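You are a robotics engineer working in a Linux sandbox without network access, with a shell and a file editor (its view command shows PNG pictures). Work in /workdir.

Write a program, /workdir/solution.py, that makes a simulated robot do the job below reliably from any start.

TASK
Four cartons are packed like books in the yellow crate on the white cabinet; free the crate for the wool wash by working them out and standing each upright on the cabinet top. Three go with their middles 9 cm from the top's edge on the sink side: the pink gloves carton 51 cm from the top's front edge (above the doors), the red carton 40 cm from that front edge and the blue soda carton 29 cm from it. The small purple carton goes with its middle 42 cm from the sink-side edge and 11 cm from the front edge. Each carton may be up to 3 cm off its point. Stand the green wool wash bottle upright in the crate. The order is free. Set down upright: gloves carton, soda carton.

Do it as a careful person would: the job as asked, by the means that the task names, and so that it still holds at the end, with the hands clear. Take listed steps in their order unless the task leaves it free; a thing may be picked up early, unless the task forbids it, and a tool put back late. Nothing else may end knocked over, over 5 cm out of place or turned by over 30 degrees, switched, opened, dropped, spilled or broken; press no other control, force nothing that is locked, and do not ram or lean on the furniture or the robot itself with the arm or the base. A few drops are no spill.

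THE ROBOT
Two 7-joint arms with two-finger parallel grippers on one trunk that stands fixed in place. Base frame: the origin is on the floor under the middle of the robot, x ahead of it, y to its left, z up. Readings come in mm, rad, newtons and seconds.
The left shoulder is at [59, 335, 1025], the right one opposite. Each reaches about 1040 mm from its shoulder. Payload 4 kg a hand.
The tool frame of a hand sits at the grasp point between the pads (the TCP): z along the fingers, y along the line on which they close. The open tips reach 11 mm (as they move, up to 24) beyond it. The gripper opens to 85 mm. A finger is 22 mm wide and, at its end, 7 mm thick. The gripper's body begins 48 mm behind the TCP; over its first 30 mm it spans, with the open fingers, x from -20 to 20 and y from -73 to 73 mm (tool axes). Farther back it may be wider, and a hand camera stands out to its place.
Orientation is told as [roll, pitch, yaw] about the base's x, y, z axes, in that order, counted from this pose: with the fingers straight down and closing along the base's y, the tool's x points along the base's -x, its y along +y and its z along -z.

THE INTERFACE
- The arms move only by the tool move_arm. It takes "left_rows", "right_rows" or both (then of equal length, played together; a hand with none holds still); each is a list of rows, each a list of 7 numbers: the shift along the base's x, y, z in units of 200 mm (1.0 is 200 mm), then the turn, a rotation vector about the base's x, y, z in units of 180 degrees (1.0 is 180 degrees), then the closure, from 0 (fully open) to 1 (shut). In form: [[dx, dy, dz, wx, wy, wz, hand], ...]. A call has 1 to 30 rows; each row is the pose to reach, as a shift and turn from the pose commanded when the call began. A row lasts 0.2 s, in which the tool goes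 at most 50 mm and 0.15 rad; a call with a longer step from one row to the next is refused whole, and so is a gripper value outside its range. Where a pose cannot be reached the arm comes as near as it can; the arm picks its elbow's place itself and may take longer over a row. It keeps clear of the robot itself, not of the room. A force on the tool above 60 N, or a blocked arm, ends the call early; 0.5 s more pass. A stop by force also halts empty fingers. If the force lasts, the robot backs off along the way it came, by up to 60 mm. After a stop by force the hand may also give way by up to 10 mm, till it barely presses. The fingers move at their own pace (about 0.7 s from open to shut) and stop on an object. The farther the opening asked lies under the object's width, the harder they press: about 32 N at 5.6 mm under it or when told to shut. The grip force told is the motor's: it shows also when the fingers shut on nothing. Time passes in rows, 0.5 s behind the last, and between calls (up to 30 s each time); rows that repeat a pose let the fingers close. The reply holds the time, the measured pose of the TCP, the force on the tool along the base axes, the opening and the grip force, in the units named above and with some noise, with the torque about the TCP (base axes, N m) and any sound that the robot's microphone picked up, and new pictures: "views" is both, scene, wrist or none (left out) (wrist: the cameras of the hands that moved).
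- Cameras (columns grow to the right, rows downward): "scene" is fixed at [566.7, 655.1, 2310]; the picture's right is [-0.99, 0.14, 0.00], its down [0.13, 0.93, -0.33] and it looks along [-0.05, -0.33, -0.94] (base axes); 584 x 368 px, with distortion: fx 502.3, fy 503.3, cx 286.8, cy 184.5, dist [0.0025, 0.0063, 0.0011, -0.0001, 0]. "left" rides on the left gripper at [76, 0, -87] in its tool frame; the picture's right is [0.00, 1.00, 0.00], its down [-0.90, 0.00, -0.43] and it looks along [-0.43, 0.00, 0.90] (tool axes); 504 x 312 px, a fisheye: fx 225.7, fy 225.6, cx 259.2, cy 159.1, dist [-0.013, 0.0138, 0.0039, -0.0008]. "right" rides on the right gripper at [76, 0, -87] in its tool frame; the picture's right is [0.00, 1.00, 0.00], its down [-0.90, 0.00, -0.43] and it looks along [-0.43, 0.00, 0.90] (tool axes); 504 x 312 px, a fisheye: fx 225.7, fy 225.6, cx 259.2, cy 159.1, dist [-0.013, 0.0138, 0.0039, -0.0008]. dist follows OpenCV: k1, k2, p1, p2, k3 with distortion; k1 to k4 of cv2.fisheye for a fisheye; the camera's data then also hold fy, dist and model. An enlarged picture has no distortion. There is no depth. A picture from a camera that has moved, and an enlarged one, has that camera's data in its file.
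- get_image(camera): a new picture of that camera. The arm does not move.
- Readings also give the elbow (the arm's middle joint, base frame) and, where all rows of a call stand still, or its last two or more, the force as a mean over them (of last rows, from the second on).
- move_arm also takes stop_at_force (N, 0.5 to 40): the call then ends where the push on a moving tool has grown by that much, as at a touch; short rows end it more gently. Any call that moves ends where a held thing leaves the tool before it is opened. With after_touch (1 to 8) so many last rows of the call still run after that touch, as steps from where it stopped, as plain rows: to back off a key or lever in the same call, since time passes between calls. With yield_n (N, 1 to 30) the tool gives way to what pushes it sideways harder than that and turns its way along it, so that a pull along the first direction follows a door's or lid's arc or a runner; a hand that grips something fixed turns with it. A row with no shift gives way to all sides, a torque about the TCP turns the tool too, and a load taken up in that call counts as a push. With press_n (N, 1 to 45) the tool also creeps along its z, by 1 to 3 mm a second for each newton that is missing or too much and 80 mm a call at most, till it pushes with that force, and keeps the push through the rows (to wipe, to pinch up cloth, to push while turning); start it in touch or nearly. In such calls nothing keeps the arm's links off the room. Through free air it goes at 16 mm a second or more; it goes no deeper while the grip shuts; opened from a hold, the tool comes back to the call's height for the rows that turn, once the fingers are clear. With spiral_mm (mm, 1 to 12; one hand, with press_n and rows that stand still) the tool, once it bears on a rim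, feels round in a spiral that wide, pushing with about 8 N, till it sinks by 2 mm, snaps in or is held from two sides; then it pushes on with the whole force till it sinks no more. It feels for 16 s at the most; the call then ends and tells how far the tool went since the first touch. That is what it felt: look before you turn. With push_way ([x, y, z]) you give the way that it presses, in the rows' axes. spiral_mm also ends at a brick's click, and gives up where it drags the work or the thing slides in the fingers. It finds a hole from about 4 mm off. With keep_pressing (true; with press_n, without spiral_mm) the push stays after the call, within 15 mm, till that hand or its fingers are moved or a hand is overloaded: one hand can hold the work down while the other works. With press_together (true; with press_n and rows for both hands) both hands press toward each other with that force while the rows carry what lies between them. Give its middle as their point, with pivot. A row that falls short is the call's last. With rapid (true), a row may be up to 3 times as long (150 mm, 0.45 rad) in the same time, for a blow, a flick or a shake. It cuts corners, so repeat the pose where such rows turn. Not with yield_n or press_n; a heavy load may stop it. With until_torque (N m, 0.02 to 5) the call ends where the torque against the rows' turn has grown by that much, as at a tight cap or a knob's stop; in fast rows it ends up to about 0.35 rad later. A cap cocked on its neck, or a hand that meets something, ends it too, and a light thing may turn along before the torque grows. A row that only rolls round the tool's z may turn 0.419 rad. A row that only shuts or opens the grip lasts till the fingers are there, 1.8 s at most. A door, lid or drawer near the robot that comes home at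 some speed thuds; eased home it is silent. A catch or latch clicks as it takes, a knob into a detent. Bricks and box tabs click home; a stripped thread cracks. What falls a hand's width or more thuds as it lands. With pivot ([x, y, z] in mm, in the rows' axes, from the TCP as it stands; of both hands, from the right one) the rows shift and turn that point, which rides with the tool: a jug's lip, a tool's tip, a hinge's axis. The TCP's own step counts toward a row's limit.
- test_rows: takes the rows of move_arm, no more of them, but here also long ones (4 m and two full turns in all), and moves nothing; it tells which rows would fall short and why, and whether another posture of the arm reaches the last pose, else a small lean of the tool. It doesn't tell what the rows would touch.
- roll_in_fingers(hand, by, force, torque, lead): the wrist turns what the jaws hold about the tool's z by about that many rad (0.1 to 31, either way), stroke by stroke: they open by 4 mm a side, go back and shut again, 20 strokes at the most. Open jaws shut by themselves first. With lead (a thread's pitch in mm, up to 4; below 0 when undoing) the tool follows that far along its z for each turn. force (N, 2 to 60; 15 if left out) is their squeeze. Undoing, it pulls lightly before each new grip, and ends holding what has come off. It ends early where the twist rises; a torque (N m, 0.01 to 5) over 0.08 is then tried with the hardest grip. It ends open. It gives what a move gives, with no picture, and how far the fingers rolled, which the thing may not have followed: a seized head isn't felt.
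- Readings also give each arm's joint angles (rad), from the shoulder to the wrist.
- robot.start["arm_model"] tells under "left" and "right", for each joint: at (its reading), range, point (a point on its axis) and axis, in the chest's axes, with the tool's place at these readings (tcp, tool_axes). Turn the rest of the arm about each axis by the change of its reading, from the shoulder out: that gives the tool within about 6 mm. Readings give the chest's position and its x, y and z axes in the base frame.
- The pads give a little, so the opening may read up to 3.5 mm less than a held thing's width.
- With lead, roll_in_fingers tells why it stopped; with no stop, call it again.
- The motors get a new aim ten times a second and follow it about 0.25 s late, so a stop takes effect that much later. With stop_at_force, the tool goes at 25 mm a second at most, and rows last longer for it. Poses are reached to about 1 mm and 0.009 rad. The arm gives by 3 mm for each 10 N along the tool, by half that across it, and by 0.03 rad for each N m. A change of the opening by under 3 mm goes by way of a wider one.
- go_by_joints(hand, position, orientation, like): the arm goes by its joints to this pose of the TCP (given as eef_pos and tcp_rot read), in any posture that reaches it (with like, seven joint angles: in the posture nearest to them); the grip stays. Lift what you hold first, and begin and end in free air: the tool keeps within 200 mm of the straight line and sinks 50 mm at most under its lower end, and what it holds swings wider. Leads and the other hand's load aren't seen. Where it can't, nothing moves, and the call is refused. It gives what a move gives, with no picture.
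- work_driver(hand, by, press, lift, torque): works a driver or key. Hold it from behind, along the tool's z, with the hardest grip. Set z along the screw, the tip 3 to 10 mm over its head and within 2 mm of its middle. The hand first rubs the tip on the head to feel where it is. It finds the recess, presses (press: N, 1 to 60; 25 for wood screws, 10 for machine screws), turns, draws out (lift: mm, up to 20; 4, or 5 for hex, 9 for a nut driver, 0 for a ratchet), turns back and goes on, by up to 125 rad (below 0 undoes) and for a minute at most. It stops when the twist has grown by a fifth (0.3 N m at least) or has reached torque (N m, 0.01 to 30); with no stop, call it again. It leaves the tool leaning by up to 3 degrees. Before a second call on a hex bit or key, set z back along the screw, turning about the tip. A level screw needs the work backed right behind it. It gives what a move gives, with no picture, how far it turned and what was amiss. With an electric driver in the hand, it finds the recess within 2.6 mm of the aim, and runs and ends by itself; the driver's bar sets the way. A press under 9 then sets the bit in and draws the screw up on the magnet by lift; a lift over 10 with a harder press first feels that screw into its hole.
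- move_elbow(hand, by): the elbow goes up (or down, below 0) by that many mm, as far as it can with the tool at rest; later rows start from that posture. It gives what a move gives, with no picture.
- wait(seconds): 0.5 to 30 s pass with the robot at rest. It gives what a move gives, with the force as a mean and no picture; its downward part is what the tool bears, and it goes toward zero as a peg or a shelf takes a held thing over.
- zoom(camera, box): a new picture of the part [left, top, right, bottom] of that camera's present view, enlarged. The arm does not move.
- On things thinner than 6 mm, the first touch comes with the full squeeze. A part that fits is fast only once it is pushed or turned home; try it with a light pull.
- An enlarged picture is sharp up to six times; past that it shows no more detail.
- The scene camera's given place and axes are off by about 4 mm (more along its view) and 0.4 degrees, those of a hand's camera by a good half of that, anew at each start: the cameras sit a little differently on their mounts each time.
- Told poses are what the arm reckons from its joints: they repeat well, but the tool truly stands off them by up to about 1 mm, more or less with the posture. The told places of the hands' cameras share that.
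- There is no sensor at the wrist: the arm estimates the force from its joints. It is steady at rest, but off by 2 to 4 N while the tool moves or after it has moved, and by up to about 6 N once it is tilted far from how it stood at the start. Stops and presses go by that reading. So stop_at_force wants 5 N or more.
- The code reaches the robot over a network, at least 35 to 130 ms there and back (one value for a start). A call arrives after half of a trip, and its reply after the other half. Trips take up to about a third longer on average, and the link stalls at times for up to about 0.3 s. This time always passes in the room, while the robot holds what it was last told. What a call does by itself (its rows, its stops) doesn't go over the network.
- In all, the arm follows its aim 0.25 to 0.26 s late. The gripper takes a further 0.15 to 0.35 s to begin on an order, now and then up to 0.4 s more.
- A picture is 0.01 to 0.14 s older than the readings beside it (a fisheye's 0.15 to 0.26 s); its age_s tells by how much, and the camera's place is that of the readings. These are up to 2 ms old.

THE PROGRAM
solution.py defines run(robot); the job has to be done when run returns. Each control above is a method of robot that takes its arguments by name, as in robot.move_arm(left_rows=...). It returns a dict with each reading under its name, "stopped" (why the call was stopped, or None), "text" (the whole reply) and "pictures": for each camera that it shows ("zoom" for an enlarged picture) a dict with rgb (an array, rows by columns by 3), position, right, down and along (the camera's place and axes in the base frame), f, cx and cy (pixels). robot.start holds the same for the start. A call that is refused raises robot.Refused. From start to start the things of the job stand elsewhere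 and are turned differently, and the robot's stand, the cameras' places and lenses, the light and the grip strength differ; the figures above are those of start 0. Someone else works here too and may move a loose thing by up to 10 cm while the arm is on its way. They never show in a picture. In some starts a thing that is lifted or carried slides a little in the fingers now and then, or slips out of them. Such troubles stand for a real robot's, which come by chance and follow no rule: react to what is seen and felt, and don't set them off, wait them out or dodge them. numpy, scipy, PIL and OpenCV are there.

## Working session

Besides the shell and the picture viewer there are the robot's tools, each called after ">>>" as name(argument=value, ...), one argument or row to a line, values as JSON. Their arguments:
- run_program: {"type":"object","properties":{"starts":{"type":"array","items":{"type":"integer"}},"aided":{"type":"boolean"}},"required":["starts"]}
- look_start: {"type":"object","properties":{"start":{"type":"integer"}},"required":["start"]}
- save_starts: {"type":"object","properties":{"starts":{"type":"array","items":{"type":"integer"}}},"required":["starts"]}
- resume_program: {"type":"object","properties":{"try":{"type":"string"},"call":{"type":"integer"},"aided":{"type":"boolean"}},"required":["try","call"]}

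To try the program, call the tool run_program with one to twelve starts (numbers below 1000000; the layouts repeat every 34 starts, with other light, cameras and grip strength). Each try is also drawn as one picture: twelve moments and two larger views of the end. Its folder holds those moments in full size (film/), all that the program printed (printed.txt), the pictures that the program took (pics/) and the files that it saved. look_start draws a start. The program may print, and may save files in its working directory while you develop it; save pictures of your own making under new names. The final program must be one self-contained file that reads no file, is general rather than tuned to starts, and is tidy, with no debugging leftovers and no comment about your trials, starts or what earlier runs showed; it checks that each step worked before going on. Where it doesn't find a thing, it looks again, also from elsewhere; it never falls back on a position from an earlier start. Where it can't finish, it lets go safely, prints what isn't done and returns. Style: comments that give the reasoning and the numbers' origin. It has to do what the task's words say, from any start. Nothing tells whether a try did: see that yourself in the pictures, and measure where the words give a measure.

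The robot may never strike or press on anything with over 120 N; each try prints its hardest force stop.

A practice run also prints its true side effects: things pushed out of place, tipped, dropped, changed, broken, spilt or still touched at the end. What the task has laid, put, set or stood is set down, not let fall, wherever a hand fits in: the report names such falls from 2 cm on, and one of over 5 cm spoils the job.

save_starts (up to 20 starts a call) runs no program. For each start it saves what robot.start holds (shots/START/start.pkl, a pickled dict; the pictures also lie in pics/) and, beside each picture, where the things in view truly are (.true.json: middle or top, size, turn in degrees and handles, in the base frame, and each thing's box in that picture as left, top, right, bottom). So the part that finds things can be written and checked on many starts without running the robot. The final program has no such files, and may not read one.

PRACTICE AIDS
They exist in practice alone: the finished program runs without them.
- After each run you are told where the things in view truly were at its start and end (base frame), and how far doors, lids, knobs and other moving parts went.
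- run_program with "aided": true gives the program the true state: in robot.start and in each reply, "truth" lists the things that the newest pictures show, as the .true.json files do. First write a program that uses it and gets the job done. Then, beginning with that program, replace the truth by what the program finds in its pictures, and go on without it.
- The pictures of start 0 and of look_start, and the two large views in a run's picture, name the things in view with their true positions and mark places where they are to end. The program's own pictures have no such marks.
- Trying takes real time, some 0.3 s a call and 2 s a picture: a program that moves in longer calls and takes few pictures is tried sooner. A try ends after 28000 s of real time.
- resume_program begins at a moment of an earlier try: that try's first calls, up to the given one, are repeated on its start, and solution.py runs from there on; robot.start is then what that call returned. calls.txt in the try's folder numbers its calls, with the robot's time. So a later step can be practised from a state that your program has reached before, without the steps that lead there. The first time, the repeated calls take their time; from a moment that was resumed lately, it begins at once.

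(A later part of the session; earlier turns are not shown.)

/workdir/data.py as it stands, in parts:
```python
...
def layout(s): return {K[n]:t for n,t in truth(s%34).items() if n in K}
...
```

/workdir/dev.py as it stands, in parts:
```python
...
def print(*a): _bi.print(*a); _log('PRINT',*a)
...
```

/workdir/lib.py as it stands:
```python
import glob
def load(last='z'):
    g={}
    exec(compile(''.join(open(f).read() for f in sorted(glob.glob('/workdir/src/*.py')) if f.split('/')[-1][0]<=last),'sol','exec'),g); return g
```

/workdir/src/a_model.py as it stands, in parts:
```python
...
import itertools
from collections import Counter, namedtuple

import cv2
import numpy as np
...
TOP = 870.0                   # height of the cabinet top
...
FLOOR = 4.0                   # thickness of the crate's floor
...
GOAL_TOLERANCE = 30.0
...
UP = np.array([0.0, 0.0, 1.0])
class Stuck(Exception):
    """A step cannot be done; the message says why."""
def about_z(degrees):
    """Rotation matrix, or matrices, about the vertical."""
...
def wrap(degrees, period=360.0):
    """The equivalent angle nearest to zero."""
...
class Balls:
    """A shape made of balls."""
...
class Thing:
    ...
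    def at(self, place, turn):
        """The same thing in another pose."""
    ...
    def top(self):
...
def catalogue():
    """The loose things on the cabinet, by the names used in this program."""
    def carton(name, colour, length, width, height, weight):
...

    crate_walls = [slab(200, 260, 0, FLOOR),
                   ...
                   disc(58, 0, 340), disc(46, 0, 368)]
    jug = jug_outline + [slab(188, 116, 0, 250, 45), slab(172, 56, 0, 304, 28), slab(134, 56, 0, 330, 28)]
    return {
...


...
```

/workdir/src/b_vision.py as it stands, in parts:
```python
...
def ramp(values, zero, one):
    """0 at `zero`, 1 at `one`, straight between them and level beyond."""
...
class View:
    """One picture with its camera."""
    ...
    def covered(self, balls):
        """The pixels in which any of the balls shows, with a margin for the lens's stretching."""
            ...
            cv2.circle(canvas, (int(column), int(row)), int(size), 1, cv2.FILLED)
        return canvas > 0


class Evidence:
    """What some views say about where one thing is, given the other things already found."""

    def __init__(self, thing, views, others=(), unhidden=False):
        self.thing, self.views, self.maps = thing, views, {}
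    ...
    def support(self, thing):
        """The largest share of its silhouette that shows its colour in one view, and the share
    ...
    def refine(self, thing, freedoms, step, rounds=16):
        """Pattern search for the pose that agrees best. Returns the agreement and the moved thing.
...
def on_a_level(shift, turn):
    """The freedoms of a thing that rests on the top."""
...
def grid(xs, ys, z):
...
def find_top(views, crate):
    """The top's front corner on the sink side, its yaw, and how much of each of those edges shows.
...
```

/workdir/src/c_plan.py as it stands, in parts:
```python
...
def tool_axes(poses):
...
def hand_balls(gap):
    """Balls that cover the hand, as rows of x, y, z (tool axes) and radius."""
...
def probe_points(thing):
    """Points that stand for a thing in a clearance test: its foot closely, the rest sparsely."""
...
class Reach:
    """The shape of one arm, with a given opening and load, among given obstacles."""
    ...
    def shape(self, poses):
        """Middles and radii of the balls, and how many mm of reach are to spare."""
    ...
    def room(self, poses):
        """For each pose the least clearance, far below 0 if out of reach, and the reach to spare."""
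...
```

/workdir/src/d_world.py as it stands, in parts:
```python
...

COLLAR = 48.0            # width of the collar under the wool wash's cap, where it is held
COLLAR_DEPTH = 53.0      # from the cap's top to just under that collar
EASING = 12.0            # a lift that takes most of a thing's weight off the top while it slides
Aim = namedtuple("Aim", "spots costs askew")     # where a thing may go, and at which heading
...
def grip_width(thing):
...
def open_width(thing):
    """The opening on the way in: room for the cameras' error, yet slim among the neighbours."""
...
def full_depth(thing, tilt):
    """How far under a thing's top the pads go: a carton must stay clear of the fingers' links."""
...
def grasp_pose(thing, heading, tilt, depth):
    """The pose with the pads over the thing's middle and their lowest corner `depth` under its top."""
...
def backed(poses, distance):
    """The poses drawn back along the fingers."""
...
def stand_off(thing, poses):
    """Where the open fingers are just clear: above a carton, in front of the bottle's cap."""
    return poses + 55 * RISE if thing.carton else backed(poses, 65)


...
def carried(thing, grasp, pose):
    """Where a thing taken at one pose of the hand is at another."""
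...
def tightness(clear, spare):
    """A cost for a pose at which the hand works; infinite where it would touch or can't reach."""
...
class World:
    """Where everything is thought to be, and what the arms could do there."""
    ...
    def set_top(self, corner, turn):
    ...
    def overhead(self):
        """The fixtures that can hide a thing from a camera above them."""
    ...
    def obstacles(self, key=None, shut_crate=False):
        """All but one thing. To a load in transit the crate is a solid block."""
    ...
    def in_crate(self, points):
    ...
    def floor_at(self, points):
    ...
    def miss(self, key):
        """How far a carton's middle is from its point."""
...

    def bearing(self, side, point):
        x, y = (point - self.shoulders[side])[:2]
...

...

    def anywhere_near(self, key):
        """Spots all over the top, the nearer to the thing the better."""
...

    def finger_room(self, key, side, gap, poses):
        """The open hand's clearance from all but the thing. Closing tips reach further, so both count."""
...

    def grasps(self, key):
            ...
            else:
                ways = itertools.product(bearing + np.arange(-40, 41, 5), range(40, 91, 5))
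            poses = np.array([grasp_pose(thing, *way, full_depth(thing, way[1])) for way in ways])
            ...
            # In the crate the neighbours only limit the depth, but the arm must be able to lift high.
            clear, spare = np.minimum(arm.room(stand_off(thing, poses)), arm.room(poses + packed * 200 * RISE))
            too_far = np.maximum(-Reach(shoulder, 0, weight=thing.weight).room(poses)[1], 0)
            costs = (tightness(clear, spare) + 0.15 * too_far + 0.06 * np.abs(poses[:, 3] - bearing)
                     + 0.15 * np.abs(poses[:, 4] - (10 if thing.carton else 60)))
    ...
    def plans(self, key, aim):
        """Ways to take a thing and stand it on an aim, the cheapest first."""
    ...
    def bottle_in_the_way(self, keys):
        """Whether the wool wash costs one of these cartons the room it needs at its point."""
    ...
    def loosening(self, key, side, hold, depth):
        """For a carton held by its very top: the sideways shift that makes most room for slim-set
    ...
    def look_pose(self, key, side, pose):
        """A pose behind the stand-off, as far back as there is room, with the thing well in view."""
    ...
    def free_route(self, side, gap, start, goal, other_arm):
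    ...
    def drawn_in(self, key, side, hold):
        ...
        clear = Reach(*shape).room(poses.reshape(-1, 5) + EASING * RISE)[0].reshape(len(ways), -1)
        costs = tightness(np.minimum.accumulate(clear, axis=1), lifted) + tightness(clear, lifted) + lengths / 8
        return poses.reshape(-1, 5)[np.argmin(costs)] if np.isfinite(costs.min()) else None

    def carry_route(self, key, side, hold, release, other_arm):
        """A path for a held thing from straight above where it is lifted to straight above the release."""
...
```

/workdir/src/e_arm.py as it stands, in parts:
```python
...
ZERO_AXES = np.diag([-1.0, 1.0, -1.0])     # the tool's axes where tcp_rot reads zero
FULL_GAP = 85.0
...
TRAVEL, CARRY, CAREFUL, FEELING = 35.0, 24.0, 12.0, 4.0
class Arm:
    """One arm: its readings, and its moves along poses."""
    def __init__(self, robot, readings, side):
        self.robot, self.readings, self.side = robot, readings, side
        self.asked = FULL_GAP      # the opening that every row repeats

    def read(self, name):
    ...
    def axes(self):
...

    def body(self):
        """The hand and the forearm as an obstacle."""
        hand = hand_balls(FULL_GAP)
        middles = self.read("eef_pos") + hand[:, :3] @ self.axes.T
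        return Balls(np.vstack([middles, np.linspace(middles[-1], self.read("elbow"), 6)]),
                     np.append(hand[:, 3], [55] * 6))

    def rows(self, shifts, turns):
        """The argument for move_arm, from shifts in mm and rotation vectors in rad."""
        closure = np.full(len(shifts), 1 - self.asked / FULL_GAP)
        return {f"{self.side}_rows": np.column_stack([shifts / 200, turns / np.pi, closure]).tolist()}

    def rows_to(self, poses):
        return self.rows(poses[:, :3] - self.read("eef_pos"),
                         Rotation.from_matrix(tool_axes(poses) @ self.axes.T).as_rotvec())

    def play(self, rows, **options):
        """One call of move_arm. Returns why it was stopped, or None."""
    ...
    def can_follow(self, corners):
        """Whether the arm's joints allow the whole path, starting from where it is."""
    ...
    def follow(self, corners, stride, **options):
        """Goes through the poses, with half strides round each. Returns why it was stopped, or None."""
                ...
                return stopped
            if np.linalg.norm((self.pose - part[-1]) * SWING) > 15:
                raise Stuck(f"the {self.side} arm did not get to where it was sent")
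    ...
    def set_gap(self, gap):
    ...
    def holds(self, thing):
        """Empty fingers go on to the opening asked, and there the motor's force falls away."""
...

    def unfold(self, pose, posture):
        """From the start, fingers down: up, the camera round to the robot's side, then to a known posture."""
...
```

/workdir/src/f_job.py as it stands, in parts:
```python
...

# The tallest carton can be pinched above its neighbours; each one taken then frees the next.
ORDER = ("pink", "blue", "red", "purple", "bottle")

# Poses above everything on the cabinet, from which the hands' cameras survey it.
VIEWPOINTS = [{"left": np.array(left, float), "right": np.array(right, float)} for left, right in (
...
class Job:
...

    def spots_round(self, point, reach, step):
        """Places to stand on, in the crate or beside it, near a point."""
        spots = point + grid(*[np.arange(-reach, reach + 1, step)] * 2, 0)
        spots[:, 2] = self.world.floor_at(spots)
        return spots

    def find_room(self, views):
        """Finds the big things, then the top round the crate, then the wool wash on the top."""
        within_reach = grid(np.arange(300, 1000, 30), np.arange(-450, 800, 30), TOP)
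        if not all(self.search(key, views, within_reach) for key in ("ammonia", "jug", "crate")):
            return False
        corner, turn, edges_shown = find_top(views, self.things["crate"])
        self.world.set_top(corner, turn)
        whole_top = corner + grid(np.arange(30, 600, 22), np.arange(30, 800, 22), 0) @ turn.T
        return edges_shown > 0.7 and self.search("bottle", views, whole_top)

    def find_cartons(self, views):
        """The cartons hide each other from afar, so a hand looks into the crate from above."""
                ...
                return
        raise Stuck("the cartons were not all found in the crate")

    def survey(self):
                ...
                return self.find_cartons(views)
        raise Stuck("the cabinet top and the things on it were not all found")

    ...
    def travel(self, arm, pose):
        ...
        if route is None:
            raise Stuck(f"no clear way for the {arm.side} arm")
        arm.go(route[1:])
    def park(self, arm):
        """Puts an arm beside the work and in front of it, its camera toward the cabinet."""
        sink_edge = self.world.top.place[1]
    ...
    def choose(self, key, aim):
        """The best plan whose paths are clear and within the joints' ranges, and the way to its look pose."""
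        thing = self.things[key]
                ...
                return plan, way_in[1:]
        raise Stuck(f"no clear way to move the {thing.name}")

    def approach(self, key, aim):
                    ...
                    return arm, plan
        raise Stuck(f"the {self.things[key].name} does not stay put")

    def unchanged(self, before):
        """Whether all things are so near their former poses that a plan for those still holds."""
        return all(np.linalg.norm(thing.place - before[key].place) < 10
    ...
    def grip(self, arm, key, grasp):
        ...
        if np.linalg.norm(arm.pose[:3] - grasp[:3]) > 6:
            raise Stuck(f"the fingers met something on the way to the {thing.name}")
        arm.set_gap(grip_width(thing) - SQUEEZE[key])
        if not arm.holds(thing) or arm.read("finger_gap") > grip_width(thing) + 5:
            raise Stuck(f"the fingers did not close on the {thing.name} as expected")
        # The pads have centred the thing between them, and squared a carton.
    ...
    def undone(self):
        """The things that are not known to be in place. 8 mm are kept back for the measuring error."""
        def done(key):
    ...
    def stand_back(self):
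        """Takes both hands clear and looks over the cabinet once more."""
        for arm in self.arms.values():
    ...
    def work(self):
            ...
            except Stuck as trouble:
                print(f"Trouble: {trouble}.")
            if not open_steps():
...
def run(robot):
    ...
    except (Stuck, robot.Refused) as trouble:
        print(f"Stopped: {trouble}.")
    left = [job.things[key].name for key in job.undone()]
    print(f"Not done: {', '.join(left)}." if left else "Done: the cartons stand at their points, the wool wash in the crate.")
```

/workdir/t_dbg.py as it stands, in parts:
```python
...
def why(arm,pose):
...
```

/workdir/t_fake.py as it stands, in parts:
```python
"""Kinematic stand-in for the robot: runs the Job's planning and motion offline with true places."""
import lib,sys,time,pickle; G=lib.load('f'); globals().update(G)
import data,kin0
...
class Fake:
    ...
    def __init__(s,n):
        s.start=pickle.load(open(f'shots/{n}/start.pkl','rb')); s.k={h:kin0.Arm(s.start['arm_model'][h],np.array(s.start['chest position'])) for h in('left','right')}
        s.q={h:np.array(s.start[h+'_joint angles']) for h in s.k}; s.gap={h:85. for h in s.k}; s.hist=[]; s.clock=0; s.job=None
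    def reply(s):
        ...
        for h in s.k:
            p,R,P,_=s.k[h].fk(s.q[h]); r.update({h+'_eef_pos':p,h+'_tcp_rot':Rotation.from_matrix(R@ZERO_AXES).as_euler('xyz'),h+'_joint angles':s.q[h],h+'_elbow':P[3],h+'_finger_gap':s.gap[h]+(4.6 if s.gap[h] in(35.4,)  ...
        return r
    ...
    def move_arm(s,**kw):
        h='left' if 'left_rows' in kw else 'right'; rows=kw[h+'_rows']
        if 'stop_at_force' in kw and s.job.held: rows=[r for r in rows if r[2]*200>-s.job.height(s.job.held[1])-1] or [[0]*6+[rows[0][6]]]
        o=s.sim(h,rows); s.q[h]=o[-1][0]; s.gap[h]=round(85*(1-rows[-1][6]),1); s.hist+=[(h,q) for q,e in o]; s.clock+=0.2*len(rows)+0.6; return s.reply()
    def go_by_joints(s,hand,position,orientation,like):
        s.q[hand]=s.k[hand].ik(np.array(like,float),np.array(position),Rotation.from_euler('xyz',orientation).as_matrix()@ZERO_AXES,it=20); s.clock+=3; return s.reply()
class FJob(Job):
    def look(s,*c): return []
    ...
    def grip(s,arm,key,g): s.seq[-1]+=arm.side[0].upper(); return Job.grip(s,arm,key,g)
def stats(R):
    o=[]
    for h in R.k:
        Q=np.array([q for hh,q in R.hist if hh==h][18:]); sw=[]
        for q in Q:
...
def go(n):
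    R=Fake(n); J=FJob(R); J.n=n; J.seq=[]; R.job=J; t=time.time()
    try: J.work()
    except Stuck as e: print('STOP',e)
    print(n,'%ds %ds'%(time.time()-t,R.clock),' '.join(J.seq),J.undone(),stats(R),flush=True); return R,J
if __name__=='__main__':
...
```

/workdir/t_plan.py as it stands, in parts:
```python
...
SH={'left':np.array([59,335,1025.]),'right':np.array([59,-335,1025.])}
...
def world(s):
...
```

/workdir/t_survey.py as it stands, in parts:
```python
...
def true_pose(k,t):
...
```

```bash
cd /workdir && sed -i 's/slab(188, 116, 0, 250, 45), slab(172, 56, 0, 304, 28), slab(134, 56, 0, 330, 28)/slab(186, 114, 0, 250, 45), slab(160, 50, 0, 306, 25), slab(120, 50, 0, 326, 25)/' src/a_model.py && cat > t_dbg3.py <<'EOF'
from t_dbg import *
W=world(7); print(why(Reach(SH['left'],48,W.obstacles('bottle')),np.array([860,103,1150,0,60.])))
W=world(32); k='bottle'; th=W.things[k]; side='left'
for depth,gap in((53,78),(53,66),(28,54)):
    b=W.bearing(side,th.place); arm=Reach(SH[side],gap,W.obstacles(k)); L=[]
    for h in np.arange(-70,71,5):
        for t in range(30,91,5):
            g=grasp_pose(th,b+h,t,depth); c,sp=np.minimum(arm.room(g[None]),arm.room(stand_off(th,g[None])))[:,0]; L.append((c if sp>0 else -99,h,g))
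    for c,h,g in sorted(L,key=lambda a:-a[0])[:5]: print(depth,gap,h,g,why(arm,g),'|',why(arm,stand_off(th,g)), 'cap',max(w for w in np.arange(0,12,.2) if Reach(SH[side],48,weight=w-1.5).shape(g[None])[2][0]>0))
EOF
python3 t_dbg3.py
```

```text
sp82 ammonia :13(h32) bleach j:-3(h23)
53 78 20 [ 880.  455. 1121.   28.   40.] sp0 wall box:8(h34) bleach j:6(h27) | sp7 wall box:7(h12) cap 9.600000000000001
53 78 25 [ 880.  454. 1121.   33.   45.] sp16 bleach j:12(h30) | sp27 bleach j:6(h22) cap 10.4
53 78 30 [ 880.  454. 1121.   38.   45.] sp5 wall box:14(h34) bleach j:12(h23) | sp14 bleach j:5(h21) cap 9.8
53 78 20 [ 880.  455. 1121.   28.   45.] sp24 bleach j:4(h27) | sp38 bleach j:7(h22) cap 10.8
53 78 50 [ 881.  452. 1117.   58.   65.] sp6 bleach j:4(h22) | sp15  cap 8.6
53 66 25 [ 880.  454. 1121.   33.   45.] sp16 bleach j:12(h30) | sp27 bleach j:8(h21) cap 10.4
53 66 30 [ 880.  454. 1121.   38.   45.] sp5 wall box:14(h34) bleach j:13(h23) | sp14 bleach j:7(h21) cap 9.8
53 66 50 [ 881.  452. 1117.   58.   65.] sp6 bleach j:7(h22) | sp15  cap 8.6
53 66 20 [ 880.  455. 1121.   28.   40.] sp0 wall box:8(h34) bleach j:6(h27) | sp7 wall box:7(h12) cap 9.600000000000001
53 66 45 [ 881.  452. 1118.   53.   60.] sp14 bleach j:5(h23) | sp25 bleach j:8(h22) cap 9.4
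28 54 55 [ 881.  451. 1138.   63.   80.] sp4  | sp14  cap 8.0
28 54 55 [ 881.  451. 1136.   63.   85.] sp11 bleach j:12(h23) | sp22  cap 8.0
28 54 50 [ 881.  451. 1141.   58.   70.] sp10 bleach j:11(h23) | sp21  cap 8.8
28 54 50 [ 881.  451. 1139.   58.   75.] sp21 bleach j:11(h23) | sp34  cap 9.0
28 54 50 [ 881.  451. 1138.   58.   80.] sp30 bleach j:11(h23) | sp45  cap 9.200000000000001
```

```bash
cd /workdir && python3 - <<'EOF'
p='src/d_world.py'; s=open(p).read()
s=s.replace('''        costs = tightness(np.minimum.accumulate(clear, axis=1), lifted) + tightness(clear, lifted) + lengths / 8
''','''        # Where the thing starts out close to something, it only has to get away from it.
        clear += max(8 - clear[0, 0], 0) * ramp(lengths, 80, 0)
        costs = tightness((clear + np.minimum.accumulate(clear, axis=1)) / 2, lifted) + lengths / 5
        costs[np.minimum.accumulate(clear, axis=1) < 4] = np.inf
''')
s=s.replace("backed(poses, 65)","backed(poses, 55)")
s=s.replace("np.arange(-40, 41, 5), range(40, 91, 5))","np.arange(-55, 56, 5), range(40, 91, 5))")
s=s.replace("0.15 * too_far","0.2 * too_far")
open(p,'w').write(s)
EOF
export OMP_NUM_THREADS=1 OPENBLAS_NUM_THREADS=1
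(python3 t_plan.py "[7,10,11,14,15,16,19]" bot > /tmp/a.txt 2>&1 &  python3 t_plan.py "[21,22,23,26,31,32,33]" bot > /tmp/b.txt 2>&1; wait); cat /tmp/a.txt /tmp/b.txt
```

```text
7 8s bot l t55 a0>-42 d53 c16/16 m0 h141 DRAG[-98. -69.] c23 cap7.4
10 7s bot l t70 a9>-33 d53 c23/30 m0 h138 DRAG[-104.  -48.] c23 cap7.0
11 7s bot r t75 a28>1 d53 c30/24 m0 h139 DRAG[-108.  -72.] c20 cap6.2
14 7s bot l t45 a2>-40 d53 c13/17 m0 h144 DRAG[-19.  -6.] c29 cap10.8
15 7s bot r t70 a31>-3 d53 c30/18 m0 h140 DRAG[-98. -61.] c26 cap7.0
16 8s bot r t90 a57>72 d53 c30/26 m0 h228 DRAG[-92. -99.] c26 cap5.4
19 8s bot l t60 a-2>-36 d53 c30/25 m0 h136
21 8s bot l t60 a-17>-47 d53 c19/20 m0 h143 DRAG[-42.  17.] c7 cap9.0
22 8s bot l t60 a6>-42 d53 c30/27 m0 h233 DRAG[-56. -22.] c30 cap9.2
23 7s bot r t65 a16>1 d53 c30/30 m0 h242 DRAG[-33. -13.] c30 cap11.6
26 7s bot r t65 a23>34 d53 c30/30 m0 h162 DRAG[-46. -20.] c30 cap10.8
31 9s bot r t60 a21>17 d53 c30/15 m0 h257
32 6s bot l t40 a28>-13 d53 c8/13 m0 h225 DRAG[-28.  -9.] c-78 cap9.6
33 7s bot r t60 a27>6 d53 c19/18 m0 h144 DRAG[-59. -54.] c21 cap9.0
```

```bash
cd /workdir && python3 - <<'EOF'
p='src/d_world.py'; s=open(p).read()
s=s.replace('''            clear, spare = np.minimum(arm.room(stand_off(thing, poses)), arm.room(poses + packed * 200 * RISE))
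''','''            clear, spare = np.min([arm.room(stand_off(thing, poses))] + [
                arm.room(poses + rise * RISE) for rise in ((200,) if packed else (0, EASING))], axis=0)
''')
s=s.replace('''    def bearing(self, side, point):''','''    def spots_round(self, point, reach, step):
        """Places to stand on, in the crate or beside it, near a point."""
        spots = point + grid(*[np.arange(-reach, reach + 1, step)] * 2, 0)
        spots[:, 2] = self.floor_at(spots)
        return spots

    def all_spots(self):
        """Places to stand on all over the top."""
        spots = self.top.place + grid(np.arange(30, 600, 22), np.arange(30, 800, 22), 0) @ self.top.turn.T
        spots[:, 2] = self.floor_at(spots)
        return spots

    def packed(self):
        """The cartons that are in the crate, or yet to be found there."""
        return [key for key in ORDER[:4] if self.things[key].place is None or self.in_crate(self.things[key].place)]

    def bearing(self, side, point):''')
s=s.replace('''COLLAR = 48.0 ''','''# The tallest carton can be pinched above its neighbours; each one taken then frees the next.
ORDER = ("pink", "blue", "red", "purple", "bottle")

COLLAR = 48.0 ''')
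open(p,'w').write(s)

p='src/e_arm.py'; s=open(p).read()
a=s.index('    def body(self):'); b=s.index('    def rows(self')
s=s[:a]+'''    def body(self):
        """The hand and both links, as something that is in the way."""
        hand = hand_balls(FULL_GAP)
        middles, elbow = self.read("eef_pos") + hand[:, :3] @ self.axes.T, self.read("elbow")
        links = [np.linspace(middles[-1], elbow, 6), np.linspace(elbow, self.shoulder, 8)]
        return Balls(np.vstack([middles, *links]), np.append(hand[:, 3], [55] * 14))

    def own(self, pose):
        """A pose that is given for the left arm, mirrored if this is the right one."""
        return np.array(pose, float) * (1 if self.side == "left" else [1, -1, 1, -1, 1])

    def is_at(self, pose):
        return np.linalg.norm((self.pose - pose) * SWING) < 15

'''+s[b:]
s=s.replace('''        self.asked = FULL_GAP ''','''        self.model = robot.start["arm_model"][side]
        self.shoulder = np.add(readings["chest position"], self.model["point"][1])
        self.asked = FULL_GAP ''')
s=s.replace('''            if np.linalg.norm((self.pose - part[-1]) * SWING) > 15:''','''            if not self.is_at(part[-1]):''')
a=s.index('    def unfold(')
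s=s[:a]+'''    def unfold(self):
        """From the start, with the fingers down: up, and the camera round to the far side."""
        still, shares = np.zeros((12, 3)), np.linspace(0, 1, 13)[1:, None]
        # 1220 mm is above all that stands near the front edge.
        rise = max(1220 - self.read("eef_pos")[2], 0)
        # The half turn goes the way that brings the last joint back toward its middle.
        roll = -np.pi * np.sign(self.model["axis"][6][2] * self.read("joint angles")[6])
        stopped = (self.play(self.rows(shares[1::2] * rise * UP, still[1::2]))
                   or self.play(self.rows(still, shares * roll * UP)))
        if stopped:
            raise Stuck(stopped)

    def swing_to(self, pose, posture):
        """Goes by the joints, which is for high poses only. Unlike rows, it ends in a known posture."""
        orientation = Rotation.from_matrix(tool_axes(pose) @ ZERO_AXES).as_euler("xyz")
        try:
            self.readings.update(self.robot.go_by_joints(
                hand=self.side, position=pose[:3].tolist(), orientation=orientation.tolist(), like=posture))
        except self.robot.Refused:
            self.go([pose])
        if not self.is_at(pose):
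            raise Stuck(f"the {self.side} arm did not get to where it was sent")


'''
open(p,'w').write(s)
EOF
rm src/f_job.py
cat > src/f_eyes.py <<'EOF'
# ------------------------------------------------- keeping the model up to date

class Missing(Stuck):
    """A thing is not seen where it should be."""


def convincing(evidence, thing):
    """Whether enough of a fitted thing shows its colour, and little of it plain background."""
    shown, denied = evidence.support(thing)
    return shown > 0.2 and denied < 0.35


class Eyes:
    """Takes pictures and enters what they show into the world."""

    def __init__(self, robot, arms, world):
        self.robot, self.arms, self.world, self.things = robot, arms, world, world.things

    def look(self, *cameras):
        views = [View(self.robot.get_image(camera=camera)["pictures"][camera]) for camera in cameras]
        for camera, view in zip(cameras, views):
            view.hide([arm.body() for arm in self.arms if arm.side != camera] + self.world.overhead())
        return views

    def search(self, key, views, spots):
        """Looks for a thing standing on any of the spots. Returns whether it was found."""
        thing, others = self.things[key], self.world.others(key)
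        evidence = Evidence(thing, views, others)
        turns = about_z(np.arange(0.0, 360 if thing.carton else 180, 30))
        fit = evidence.search(spots + thing.high[2] / 2 * UP, turns, others)[1]
        found = convincing(evidence, fit)
        if found:
            self.things[key] = fit
        return found

    def find_room(self, views):
        """Finds the big things, then the top round the crate, then the wool wash on the top."""
        within_reach = grid(np.arange(300, 1000, 30), np.arange(-450, 800, 30), TOP)
        if not all(self.search(key, views, within_reach) for key in ("ammonia", "jug", "crate")):
            return False
        corner, turn, edges_shown = find_top(views, self.things["crate"])
        if edges_shown < 0.6:
            return False
        self.world.set_top(corner, turn)
        for view in views:
            view.hide(self.world.overhead())
        return self.search("bottle", views, self.world.all_spots())

    def find_packed(self, keys, views):
        """Finds these cartons anywhere in the crate. Returns whether all were; else nothing changes."""
        crate, before = self.things["crate"], dict(self.things)
        inside = crate.place + grid(np.arange(-60, 61, 15), np.arange(-110, 111, 10), FLOOR) @ crate.turn.T
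        self.things.update({key: catalogue()[key] for key in keys})
        found = all(self.search(key, views, inside) for key in keys)
        if not found:
            self.things.update(before)
        return found

    def locate(self, key, views):
        """Measures a thing from close by; if it isn't there, searches as far as it may have been moved."""
        for attempt in range(2):
            thing = self.things[key]
            evidence = Evidence(thing, views, self.world.others(key), unhidden=thing.carton)
            fit = evidence.refine(thing, on_a_level(6, 6), 4, 22)[1]
            if convincing(evidence, fit):
                self.things[key] = fit
                return
            if attempt or not self.search(key, views, self.world.spots_round(thing.place, 150, 15)):
                raise Missing(f"the {thing.name} is not seen standing near its last place")

    def notice_moves(self, views, busy=None):
        """Follows the free-standing things that are clearly no longer where they were."""
        packed = self.world.packed()
        for key in [key for key in self.things if key != busy and key not in packed]:
            thing = self.things[key]
            evidence = Evidence(thing, views, self.world.others(key))
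            denied = evidence.support(thing)[1]
            if denied < 0.25 or not self.search(key, views, self.world.spots_round(thing.place, 120, 20)):
                continue
            fit = self.things[key]
            if evidence.support(fit)[1] > denied / 2 or np.linalg.norm(fit.place - thing.place) < 15:
                self.things[key] = thing
            elif key == "crate":
                turn = about_z(wrap(fit.yaw - thing.yaw, 180))
                for inner in set(packed) - {busy}:
                    carton = self.things[inner]
                    self.things[inner] = carton.at(fit.place + turn @ (carton.place - thing.place),
                                                   turn @ carton.turn)

    def seen_in_hand(self, arm, thing):
        """Fits a held thing in the hand's picture. It can slide between the pads and swing about them."""
        across = arm.axes[:, 1]
        along = np.cross(across, UP)
        freedoms = [[0, 0, 4, 0, 0, 0], [*4 * along, 0, 0, 0], [*1.5 * across, 0, 0, 0],
                    [*-0.02 * thing.high[2] * along, *0.04 * across]]
        return Evidence(thing, self.look(arm.side), unhidden=True).refine(thing, freedoms, 3, 26)[1]


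EOF
cat > src/g_grip.py <<'EOF'
# ------------------------------------------------------------ a thing in the hand

class Grip:
    """Moves a held thing together with its model, and watches that it stays in the fingers."""

    def __init__(self, arm, key, eyes):
        self.arm, self.key, self.eyes, self.world = arm, key, eyes, eyes.world
        self.lost = False
        self.taken, self.taken_at = self.thing, arm.pose
        self.first_sight = eyes.seen_in_hand(arm, self.thing)

    @property
    def thing(self):
        return self.world.things[self.key]

    @property
    def height(self):
        """How far the thing's lowest point is above what lies under it."""
        return probe_points(self.thing)[:, 2].min() - self.world.floor_at(self.thing.place)

    def slide(self):
        """Measures how far the thing has moved in the fingers, and moves its model with it.

        Only the change from the first sight is used, so that the fit's own error cancels.
        """
        expected, model = (carried(thing, self.taken_at, self.arm.pose)
                           for thing in (self.first_sight, self.taken))
        seen = self.eyes.seen_in_hand(self.arm, expected)
        turn = seen.turn @ expected.turn.T
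        self.world.things[self.key] = model.at(seen.place + turn @ (model.place - expected.place),
                                               turn @ model.turn)
        return np.linalg.norm(seen.top - expected.top)

    def carry(self, corners, stride, **options):
        """Takes the thing through the poses. Returns whether a touch that was felt for ended the move."""
        hold = self.arm.pose
        try:
            stopped = self.arm.follow(corners, stride, **options) or ""
        finally:
            self.world.things[self.key] = carried(self.thing, hold, self.arm.pose)
        if "left the tool" in stopped or not self.arm.holds(self.thing):
            self.lost = True
            raise Stuck(f"the {self.thing.name} slipped out of the fingers")
        if "blocked" in stopped:     # perhaps too heavy this far out: draw it in further next time
            self.thing.weight += 1.0
        if stopped and not options:
            raise Stuck(stopped)
        return bool(stopped)

    def route_to(self, aim, other_arm):
        """The path to above the aim's best spot."""
        cost, release = self.world.release(self.key, self.arm.side, self.arm.pose, aim)
        route = self.world.carry_route(self.key, self.arm.side, self.arm.pose, release, other_arm)
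        if not np.isfinite(cost) or route is None:
            raise Stuck(f"no clear way for the {self.thing.name}")
        return route

    def lift(self, route):
        """Slides the thing to under the route's start if need be, and tries the grip with a short
        lift, from which the thing can still be put back."""
        hold, rise = self.arm.pose, route[0, 2] - self.arm.pose[2]
        under = route[0] - rise * RISE
        corners = [under + min(rise, 40) * RISE]
        if np.linalg.norm((under - hold)[:2]) > 2:
            corners[:0] = hold + EASING * RISE, under + EASING * RISE
        self.carry(corners, CAREFUL)
        if self.slide() > 9 or self.thing.lean > 6:
            raise Stuck(f"the {self.thing.name} has slid in the fingers")

    def set_down(self):
        """Lowers the thing until it is felt to stand."""
        if self.height > 35:
            self.carry([self.arm.pose - (self.height - 25) * RISE], CARRY)
        for force in (6, 9):       # a stop in mid-air may be the drift of the force reading
            way = max(self.height, 0) + 10
            if self.carry([self.arm.pose - way * RISE], FEELING, stop_at_force=force) and self.height < 5:
                return
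        if self.height > 5:        # felt early: it has slid down in the fingers, or met something
            self.slide()
        if self.height > 15:
            raise Stuck(f"something is under the {self.thing.name}")

    def put_anywhere(self, other_arm):
        """After trouble: stands the thing straight down if it is low, else on the nearest free spot."""
        failed = []
        while not self.lost and self.height > 5 and len(failed) < 3:
            try:
                if failed or self.height > 50:
                    self.carry(self.route_to(self.world.anywhere_near(self.key, failed), other_arm), CARRY)
                return self.set_down()
            except Stuck:
                failed.append(self.thing.place)


EOF
cat > src/h_job.py <<'EOF'
# ------------------------------------------------------------------- the job

# Pairs of poses above everything on the cabinet, from which the hands' cameras survey it.
VIEWPOINTS = np.array([[[400, 330, 1260, -20, 35], [400, -240, 1260, 15, 35]],
                       [[430, 330, 1340, -25, 68], [430, -240, 1300, 25, 68]],
                       [[400, 520, 1340, -35, 60], [420, -40, 1330, 5, 60]],
                       [[420, 120, 1330, -5, 60], [400, -440, 1310, 35, 60]]], float)
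READY = [500, 40, 1300, -25, 45]     # where the left arm begins each piece of work
# Joint angles, the same for both arms: drawn back, and ready with the elbow a little outward.
# Rows let the elbow wander, and joints 1 and 3 would wind up to their ends without a fresh start.
DRAWN_BACK = [0.2, -0.3, 0, 1.6, -0.2, 1.3, 0.3]
READY_POSTURE = [-0.5, 0.2, -1.4, 1.3, 0.6, 1.1, -0.5]

# The opening asked lies this far under a thing's width. 4.6 mm gives about 15 N, which the three
# light cartons bear uncrushed; the soda and the bottle weigh 1 kg each and get the full grip.
SQUEEZE = {"pink": 4.6, "red": 4.6, "purple": 4.6, "blue": 8.0, "bottle": 8.0}
MOST_TRIES = 6


class Job:
    def __init__(self, robot):
        readings = dict(robot.start)
        self.arms = {side: Arm(robot, readings, side) for side in ("left", "right")}
        self.world = World({side: arm.shoulder for side, arm in self.arms.items()})
        self.things = self.world.things
        self.eyes = Eyes(robot, self.arms.values(), self.world)
        self.tried = []        # the name and plan of each attempt so far

    # ---- moving the empty hands

    def other(self, arm):
        return next(other for other in self.arms.values() if other is not arm)

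    def travel(self, arm, pose):
        route = self.world.free_route(arm.side, arm.asked, arm.pose, pose, self.other(arm).body())
        if route is None:
            raise Stuck(f"no clear way for the {arm.side} arm")
        arm.go(route[1:])

    def swing(self, arm, pose, posture):
        """Goes to a high pose by the joints, after first rising clear of the things on a planned path."""
        if arm.pose[2] < 1250 or arm.pose[0] > READY[0] + 20:
            self.travel(arm, arm.own(READY))
        arm.swing_to(pose, posture)

    def park(self, arm):
        """Puts an arm beside the work and in front of it, its camera toward the cabinet."""
        middle = self.world.top.place[1] + 210       # between the row of cartons and the purple one
        aside = np.clip(410 + middle * np.sign(arm.shoulder[1]), 330, 560)
        pose = arm.own([330, aside, 1300, -25, 55])
        if not arm.is_at(pose):
            self.swing(arm, pose, DRAWN_BACK)

    def make_ready(self, arm):
        self.park(self.other(arm))
        self.swing(arm, arm.own(READY), READY_POSTURE)

    # ---- looking for things

    def look_round(self):
        """Takes both hands from viewpoint to viewpoint, and yields all the views so far."""
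        views = []
        for number, poses in enumerate(VIEWPOINTS):
            # The hand that goes further out moves first and makes room for the other.
            for arm, pose in sorted(zip(self.arms.values(), poses), key=lambda pair: -abs(pair[1][1])):
                arm.swing_to(pose, DRAWN_BACK)
            views += self.eyes.look("left", "right")
            if number:
                views += self.eyes.look("scene")
                yield views

    def look_into_crate(self, views):
        """The cartons hide each other from afar, so a hand looks at them from above."""
        crate = self.things["crate"]
        arm = self.arms["right" if crate.place[1] < 100 else "left"]
        self.make_ready(arm)
        for offset in ([-50, 0, 290], [-70, -60, 300], [-70, 60, 300]):
            self.travel(arm, np.append(crate.place + offset, [0, 35]))
            views = views + self.eyes.look(arm.side)
            if self.eyes.find_packed(self.world.packed(), views):
                return
        raise Stuck("the cartons were not all found in the crate")

    def survey(self):
        for arm in self.arms.values():
            arm.unfold()
        for views in self.look_round():
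            if self.eyes.find_room(views):
                return self.look_into_crate(views)
        raise Stuck("the cabinet top and the things on it were not all found")

    def find_again(self, key):
        """Searches the whole top for a thing that has gone from its place."""
        for arm in sorted(self.arms.values(), key=lambda arm: -arm.pose[0]):
            self.park(arm)
        for views in self.look_round():
            self.eyes.notice_moves(views, key)
            if self.eyes.search(key, views, self.world.all_spots()):
                return
        self.things[key] = catalogue()[key]
        raise Stuck(f"the {self.things[key].name} is not seen standing anywhere")

    # ---- moving one thing

    def choose(self, key, aim):
        """The best plan whose paths are clear and within the joints' ranges, and the way to its look pose."""
        def cost(plan):
            """A plan like one that has been tried before counts as worse."""
            return plan.cost + sum(3 * ramp(np.abs(plan.grasp - old.grasp)[3:].sum(), 15, 0)
                                   for name, old in self.tried if name == key and old.side == plan.side)

        thing, arm = self.things[key], None
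        for plan in sorted(self.world.plans(key, aim), key=cost)[:12]:
            if arm is not self.arms[plan.side]:
                arm = self.arms[plan.side]
                self.make_ready(arm)
            body = self.other(arm).body()
            carry = self.world.carry_route(key, arm.side, plan.grasp, plan.release, body)
            if carry is None:
                continue
            way_in = self.world.free_route(arm.side, open_width(thing), arm.pose,
                                           self.world.look_pose(key, arm.side, plan.grasp), body)
            if way_in is not None and arm.can_follow([*way_in[1:], plan.grasp, *carry, plan.release]):
                return plan, way_in[1:]
        raise Stuck(f"no clear way to move the {thing.name}")

    def unchanged(self, before):
        """Whether all things are so near their former poses that a plan for those still holds."""
        return all(np.linalg.norm(thing.place - before[key].place) < 12
                   and (not thing.carton or abs(wrap(thing.yaw - before[key].yaw, 180)) < 10)
                   for key, thing in self.things.items())

    def approach(self, key, aim):
        """Brings an open hand to the stand-off, looking on the way. Returns the arm and its plan."""
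        for _ in range(4):
            plan, way_in = self.choose(key, aim)
            arm, planned_for = self.arms[plan.side], dict(self.things)
            arm.asked = open_width(self.things[key])
            arm.go(way_in)
            views = self.eyes.look(arm.side)
            self.eyes.notice_moves(views + self.eyes.look(self.other(arm).side, "scene"), key)
            self.eyes.locate(key, views)
            if self.unchanged(planned_for):
                thing = self.things[key]
                arm.go([stand_off(thing, grasp_pose(thing, *plan.grasp[3:], plan.depth))], CARRY)
                self.eyes.locate(key, views + self.eyes.look(arm.side))
                if self.unchanged(planned_for):
                    return arm, plan
        raise Stuck(f"the {self.things[key].name} does not stay put")

    def grasp(self, arm, key, way, depth):
        """Goes in at this heading and tilt, feeling for anything in the way, and closes the fingers."""
        thing = self.things[key]
        pose = grasp_pose(thing, *way, depth)
        for force in (8, 12):      # the force reading drifts by some newtons, so one stop may be false
            if not arm.follow([pose], FEELING + 1, stop_at_force=force):
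                break
        if np.linalg.norm(arm.pose[:3] - pose[:3]) > 6:
            raise Stuck(f"the fingers met something on the way to the {thing.name}")
        arm.set_gap(grip_width(thing) - SQUEEZE[key])
        if not arm.holds(thing) or arm.read("finger_gap") > grip_width(thing) + 5:
            raise Stuck(f"the fingers did not close on the {thing.name} as expected")
        # The pads have centred the thing between them, and squared a carton.
        across = arm.axes[:, 1]
        turn = about_z(thing.yaw + wrap(arm.pose[3] - thing.yaw, 180)) if thing.carton else thing.turn
        self.things[key] = thing.at(thing.place + across * (across @ (arm.pose[:3] - thing.top)), turn)
        return Grip(arm, key, self.eyes)

    def loosen(self, grip, more):
        """Eases a carton that is held by its very top away from its neighbour, so that the fingers can
        go that much deeper, and opens them slimly. Returns whether that was possible."""
        arm, hold = grip.arm, grip.arm.pose
        shift = self.world.loosening(grip.key, arm.side, hold, more)
        if shift is None:
            return False
        if shift.any():
            grip.carry([hold + 6 * RISE, hold + shift + 6 * RISE], CAREFUL / 2)
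            grip.set_down()
        arm.set_gap(grip_width(grip.thing) + 5)
        return True

    def deliver(self, grip, aim):
        """Lifts the thing, carries it over the aim, makes sure that all is as planned, and lowers it."""
        other = self.other(grip.arm)
        route = grip.route_to(aim(), other.body())
        grip.lift(route)
        for _ in range(3):
            grip.carry(route, CARRY)
            grip.slide()
            planned_for = dict(self.things)
            self.eyes.notice_moves(self.eyes.look(other.side, "scene"), grip.key)
            if self.unchanged(planned_for):
                return grip.set_down()
            route = grip.route_to(aim(), other.body())
        raise Stuck(f"the place for the {grip.thing.name} does not stay clear")

    def let_go(self, arm, key):
        """Opens the fingers, draws the hand back and looks where the thing stands."""
        thing, pose = self.things[key], arm.pose
        # Between the cartons in the crate there is only room for a slim opening.
        arm.set_gap(grip_width(thing) + 5 if key in self.world.packed() else open_width(thing) - 6)
        self.things[key] = thing.at(np.append(thing.place[:2], self.world.floor_at(thing.place)),
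                                    about_z(thing.yaw))
        arm.go([stand_off(thing, pose)], CAREFUL)
        views = self.eyes.look(arm.side)
        arm.go([self.world.look_pose(key, arm.side, pose)], CARRY)
        self.eyes.locate(key, views + self.eyes.look(arm.side))

    def move(self, key, aim):
        """Takes a thing and stands it where `aim()` says. Whatever happens, the hand ends empty."""
        arm, plan = self.approach(key, aim())
        if key not in self.undone():     # the close look shows it in place after all
            return
        self.tried.append((key, plan))
        grip = None
        try:
            grip = self.grasp(arm, key, plan.grasp[3:], plan.depth)
            # A thing may slide some 15 mm in the fingers on its way; a grip should outlast that.
            depth = full_depth(grip.thing, plan.grasp[4])
            if plan.depth < 26 and self.loosen(grip, depth - plan.depth):
                grip = None
                grip = self.grasp(arm, key, arm.pose[3:], depth)
            self.deliver(grip, aim)
        except Stuck:
            if grip:
                grip.put_anywhere(self.other(arm).body())
            raise
        finally:
            self.let_go(arm, key)

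    # ---- the whole

    def undone(self):
        """The things that are not known to be in place. 8 mm are kept back for the measuring error."""
        def done(key):
            thing = self.things[key]
            if thing.place is None:
                return False
            return self.world.miss(key) < GOAL_TOLERANCE - 8 if thing.carton else self.world.in_crate(thing.place)
        return [key for key in ORDER if not done(key)]

    def stand_back(self):
        """Takes both hands clear and looks over the cabinet once more."""
        for arm in sorted(self.arms.values(), key=lambda arm: -arm.pose[0]):
            self.park(arm)
        self.eyes.notice_moves(self.eyes.look("left", "right", "scene"))

    def work(self):
        self.survey()
        tries = Counter()

        def open_steps():
            return [key for key in self.undone() if tries[key] < MOST_TRIES]

        while open_steps():
            key, row = open_steps()[0], [key for key in open_steps() if key in ORDER[:3]]
            aim = partial(self.world.goal, key)
            if tries["bottle"] < MOST_TRIES / 2 and self.world.bottle_in_the_way(row):
                key, aim = "bottle", self.world.out_of_the_way
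            tries[key] += 1
            try:
                self.move(key, aim)
            except Stuck as trouble:
                print(f"Trouble: {trouble}.")
                if isinstance(trouble, Missing):
                    self.find_again(key)
                if key in self.world.packed():
                    self.look_into_crate([])
            if not open_steps():
                self.stand_back()


def run(robot):
    job = Job(robot)
    try:
        job.work()
    except (Stuck, robot.Refused) as trouble:
        print(f"Stopped: {trouble}.")
    left = [job.things[key].name for key in job.undone()]
    print(f"Not done: {', '.join(left)}." if left else
          "Done: the cartons stand at their points and the wool wash in the crate.")
EOF
python3 - <<'EOF'
p='src/a_model.py'; s=open(p).read()
s=s.replace("from collections import Counter, namedtuple\n","from collections import Counter, namedtuple\nfrom functools import partial\n"); open(p,'w').write(s)
p='src/b_vision.py'; s=open(p).read()
s=s.replace('''        return canvas > 0

''','''        return canvas > 0

    def hide(self, shapes):
        for balls in shapes:
            self.hidden |= self.covered(balls)

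''',1); open(p,'w').write(s)
p='src/d_world.py'; s=open(p).read()
a=s.index('    def anywhere_near('); b=s.index('    def finger_room(')
s=s[:a]+'''    def anywhere_near(self, key, avoided):
        """Spots all over the top, the nearer to the thing the better, but not close to the avoided places."""
        spots = self.top.place + grid(range(80, 541, 65), range(80, 721, 65), 0) @ self.top.turn.T
        for place in avoided:
            spots = spots[np.linalg.norm((spots - place)[:, :2], axis=1) > 100]
        return Aim(spots, np.linalg.norm(spots - self.things[key].place, axis=1) / 10, None)

'''+s[b:]; open(p,'w').write(s)

p='t_fake.py'; s=open(p).read()
s=s.replace("lib.load('f')","lib.load('h')")
a=s.index('class FJob'); b=s.index('def stats')
s=s[:a]+'''class FEyes(Eyes):
    def look(s,*c): return []
    def locate(s,*a,**k): pass
    def notice_moves(s,*a,**k): pass
    def seen_in_hand(s,arm,th): return th
    def find_packed(s,*a,**k): return True
    def find_room(s,v):
        s.world.set_top(np.append(data.corner(s.n),TOP),np.eye(3))
        for k,t in data.layout(s.n).items(): p,y=true_pose(k,t); s.things[k]=s.things[k].at(p,about_z(wrap(y,180)))
        return True
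class FJob(Job):
    def move(s,key,aim): s.seq.append(key[:3]); return Job.move(s,key,aim)
    def grasp(s,arm,key,*a): s.seq[-1]+=arm.side[0].upper(); s.g=None; s.g=Job.grasp(s,arm,key,*a); return s.g
    def let_go(s,*a): s.g=None; return Job.let_go(s,*a)
'''+s[b:]
s=s.replace("if 'stop_at_force' in kw and s.job.held: rows=[r for r in rows if r[2]*200>-s.job.height(s.job.held[1])-1] or [[0]*6+[rows[0][6]]]","st='stop_at_force' in kw and s.job.g\n        if st: rows=[r for r in rows if r[2]*200>-s.job.g.height-1] or [[0]*6+[rows[0][6]]]")
s=s.replace("s.clock+=0.2*len(rows)+0.6; return s.reply()","s.clock+=0.2*len(rows)+0.6; return dict(s.reply(),stopped='touch' if st else None)")
s=s.replace("J.n=n; J.seq=[]","J.eyes.__class__=FEyes; J.eyes.n=n; J.g=None; J.seq=[]")
s=s.replace("s.q[hand]=s.k[hand].ik(np.array(like,float),np.array(position),Rotation.from_euler('xyz',orientation).as_matrix()@ZERO_AXES,it=20);","q0=s.q[hand]; s.q[hand]=s.k[hand].ik(np.array(like,float),np.array(position),Rotation.from_euler('xyz',orientation).as_matrix()@ZERO_AXES,it=20); P=np.array([s.k[hand].fk(q)[0] for q in np.linspace(q0,s.q[hand],15)]); s.dev.append((np.linalg.norm(P-np.linspace(P[0],P[-1],15),axis=1).max(),min(P[0,2],P[-1,2])-P[:,2].min()));")
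s=s.replace("s.hist=[];","s.hist=[]; s.dev=[];").replace("stats(R),flush","stats(R),np.max(R.dev,0).round(),flush")
open(p,'w').write(s)
EOF
export OMP_NUM_THREADS=1 OPENBLAS_NUM_THREADS=1
(python3 t_fake.py "[25,7,10,33,14,32]" > /tmp/a.txt 2>&1 &  python3 t_fake.py "[25,7,10,33,14,32]" "READY_POSTURE[:]=[0.85,0.05,0,1.3,0.2,1.05,-0.3]" > /tmp/b.txt 2>&1; wait); uniq -c /tmp/a.txt; uniq -c /tmp/b.txt
```

```text
      1 Traceback (most recent call last):
      1   File "/workdir/t_fake.py", line 64, in <module>
      1     for n in eval(sys.argv[1]): go(n)
      1                                 ~~^^^
      1   File "/workdir/t_fake.py", line 61, in go
      1     print(n,'%ds %ds'%(time.time()-t,R.clock),' '.join(J.seq),J.undone(),stats(R),np.max(R.dev,0).round(),flush=True); return R,J
      1                                                                          ~~~~~^^^
      1   File "/workdir/t_fake.py", line 55, in stats
      1     o.append('%s |q1|%.1f |q3|%.1f q5 %.1f q7 %.1f out%s'%(h[0],*abs(Q[:,[0,2,4,6]]).max(0),np.round([min(sw),max(sw)]) if sw else ''))
      1                                                                      ~^^^^^^^^^^^^^
      1 IndexError: too many indices for array: array is 1-dimensional, but 2 were indexed
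      1 Traceback (most recent call last):
      1   File "/workdir/t_fake.py", line 64, in <module>
      1     for n in eval(sys.argv[1]): go(n)
      1                                 ~~^^^
      1   File "/workdir/t_fake.py", line 61, in go
      1     print(n,'%ds %ds'%(time.time()-t,R.clock),' '.join(J.seq),J.undone(),stats(R),np.max(R.dev,0).round(),flush=True); return R,J
      1                                                                          ~~~~~^^^
      1   File "/workdir/t_fake.py", line 55, in stats
      1     o.append('%s |q1|%.1f |q3|%.1f q5 %.1f q7 %.1f out%s'%(h[0],*abs(Q[:,[0,2,4,6]]).max(0),np.round([min(sw),max(sw)]) if sw else ''))
      1                                                                      ~^^^^^^^^^^^^^
      1 IndexError: too many indices for array: array is 1-dimensional, but 2 were indexed
```

```bash
cd /workdir && sed -i 's/if hh==h\]\[18:\])/if hh==h][17:])/' t_fake.py; export OMP_NUM_THREADS=1 OPENBLAS_NUM_THREADS=1
(python3 t_fake.py "[25,7,10,33,14,32]" > /tmp/a.txt 2>&1 &  python3 t_fake.py "[25,7,10,33,14,32]" "READY_POSTURE[:]=[0.85,0.05,0,1.3,0.2,1.05,-0.3]" > /tmp/b.txt 2>&1; wait); uniq -c /tmp/a.txt; uniq -c /tmp/b.txt
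```

```text
      1 25 23s 184s pinR bluRR redR purR botR [] l |q1|0.6 |q3|0.2 q5 0.1 q7 0.5 out[-4. -4.] r |q1|2.2 |q3|2.8 q5 1.3 q7 1.8 out[-1. 79.] [79. 59.]
      1 7 24s 189s pinR bluRR redR purR botL [] l |q1|1.4 |q3|2.5 q5 1.3 q7 1.1 out[ 5. 46.] r |q1|2.8 |q3|2.7 q5 1.2 q7 1.9 out[-27.  85.] [79. 59.]
      1 10 23s 191s pinRR bluRR redRR purR botL [] l |q1|1.5 |q3|1.9 q5 1.7 q7 1.6 out[-0. 32.] r |q1|0.7 |q3|1.8 q5 1.6 q7 2.0 out[ 2. 98.] [93. 59.]
      1 33 24s 187s pinR bluRR redR purR botR [] l |q1|0.7 |q3|0.3 q5 0.2 q7 0.6 out[-12. -12.] r |q1|2.0 |q3|3.1 q5 1.4 q7 1.8 out[ 2. 72.] [79. 59.]
      1 14 26s 195s pinR bluLL redR purL botL [] l |q1|1.6 |q3|2.1 q5 1.1 q7 1.4 out[ 9. 65.] r |q1|0.7 |q3|1.6 q5 1.1 q7 1.8 out[-1. 66.] [105.  95.]
      1 32 26s 194s pinL bluLL redL purL botL [] l |q1|2.1 |q3|2.9 q5 1.1 q7 1.4 out[-4. 83.] r |q1|1.1 |q3|0.6 q5 0.3 q7 0.7 out[-21. -21.] [72. 46.]
      1 25 23s 185s pinR bluRR redR purR botR [] l |q1|0.6 |q3|0.2 q5 0.1 q7 0.5 out[-4. -4.] r |q1|1.3 |q3|1.8 q5 1.9 q7 1.9 out[-2. 16.] [38. 15.]
      1 7 24s 190s pinR bluRR redR purR botL [] l |q1|0.7 |q3|0.4 q5 0.3 q7 0.7 out[-14.   5.] r |q1|1.1 |q3|0.8 q5 1.0 q7 1.7 out[-2. 40.] [67.  2.]
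      1 10 23s 191s pinRR bluRR redRR purR botL [] l |q1|1.1 |q3|0.7 q5 0.9 q7 1.3 out[-30.  -0.] r |q1|1.1 |q3|1.4 q5 1.3 q7 2.0 out[-4. 76.] [67. 12.]
      1 33 24s 187s pinR bluRR redR purR botR [] l |q1|0.7 |q3|0.3 q5 0.2 q7 0.6 out[-12. -12.] r |q1|1.3 |q3|1.1 q5 0.8 q7 1.3 out[-8. 11.] [60.  4.]
      1 14 26s 195s pinR bluLL redR purL botL [] l |q1|1.0 |q3|0.3 q5 0.4 q7 1.0 out[-10.   5.] r |q1|1.1 |q3|0.4 q5 0.8 q7 1.6 out[-1. 20.] [74.  0.]
      1 32 25s 194s pinL bluLL redL purL botL [] l |q1|0.9 |q3|0.9 q5 0.7 q7 1.3 out[-22.   4.] r |q1|1.1 |q3|0.6 q5 0.3 q7 0.7 out[-21. -21.] [63.  2.]
```

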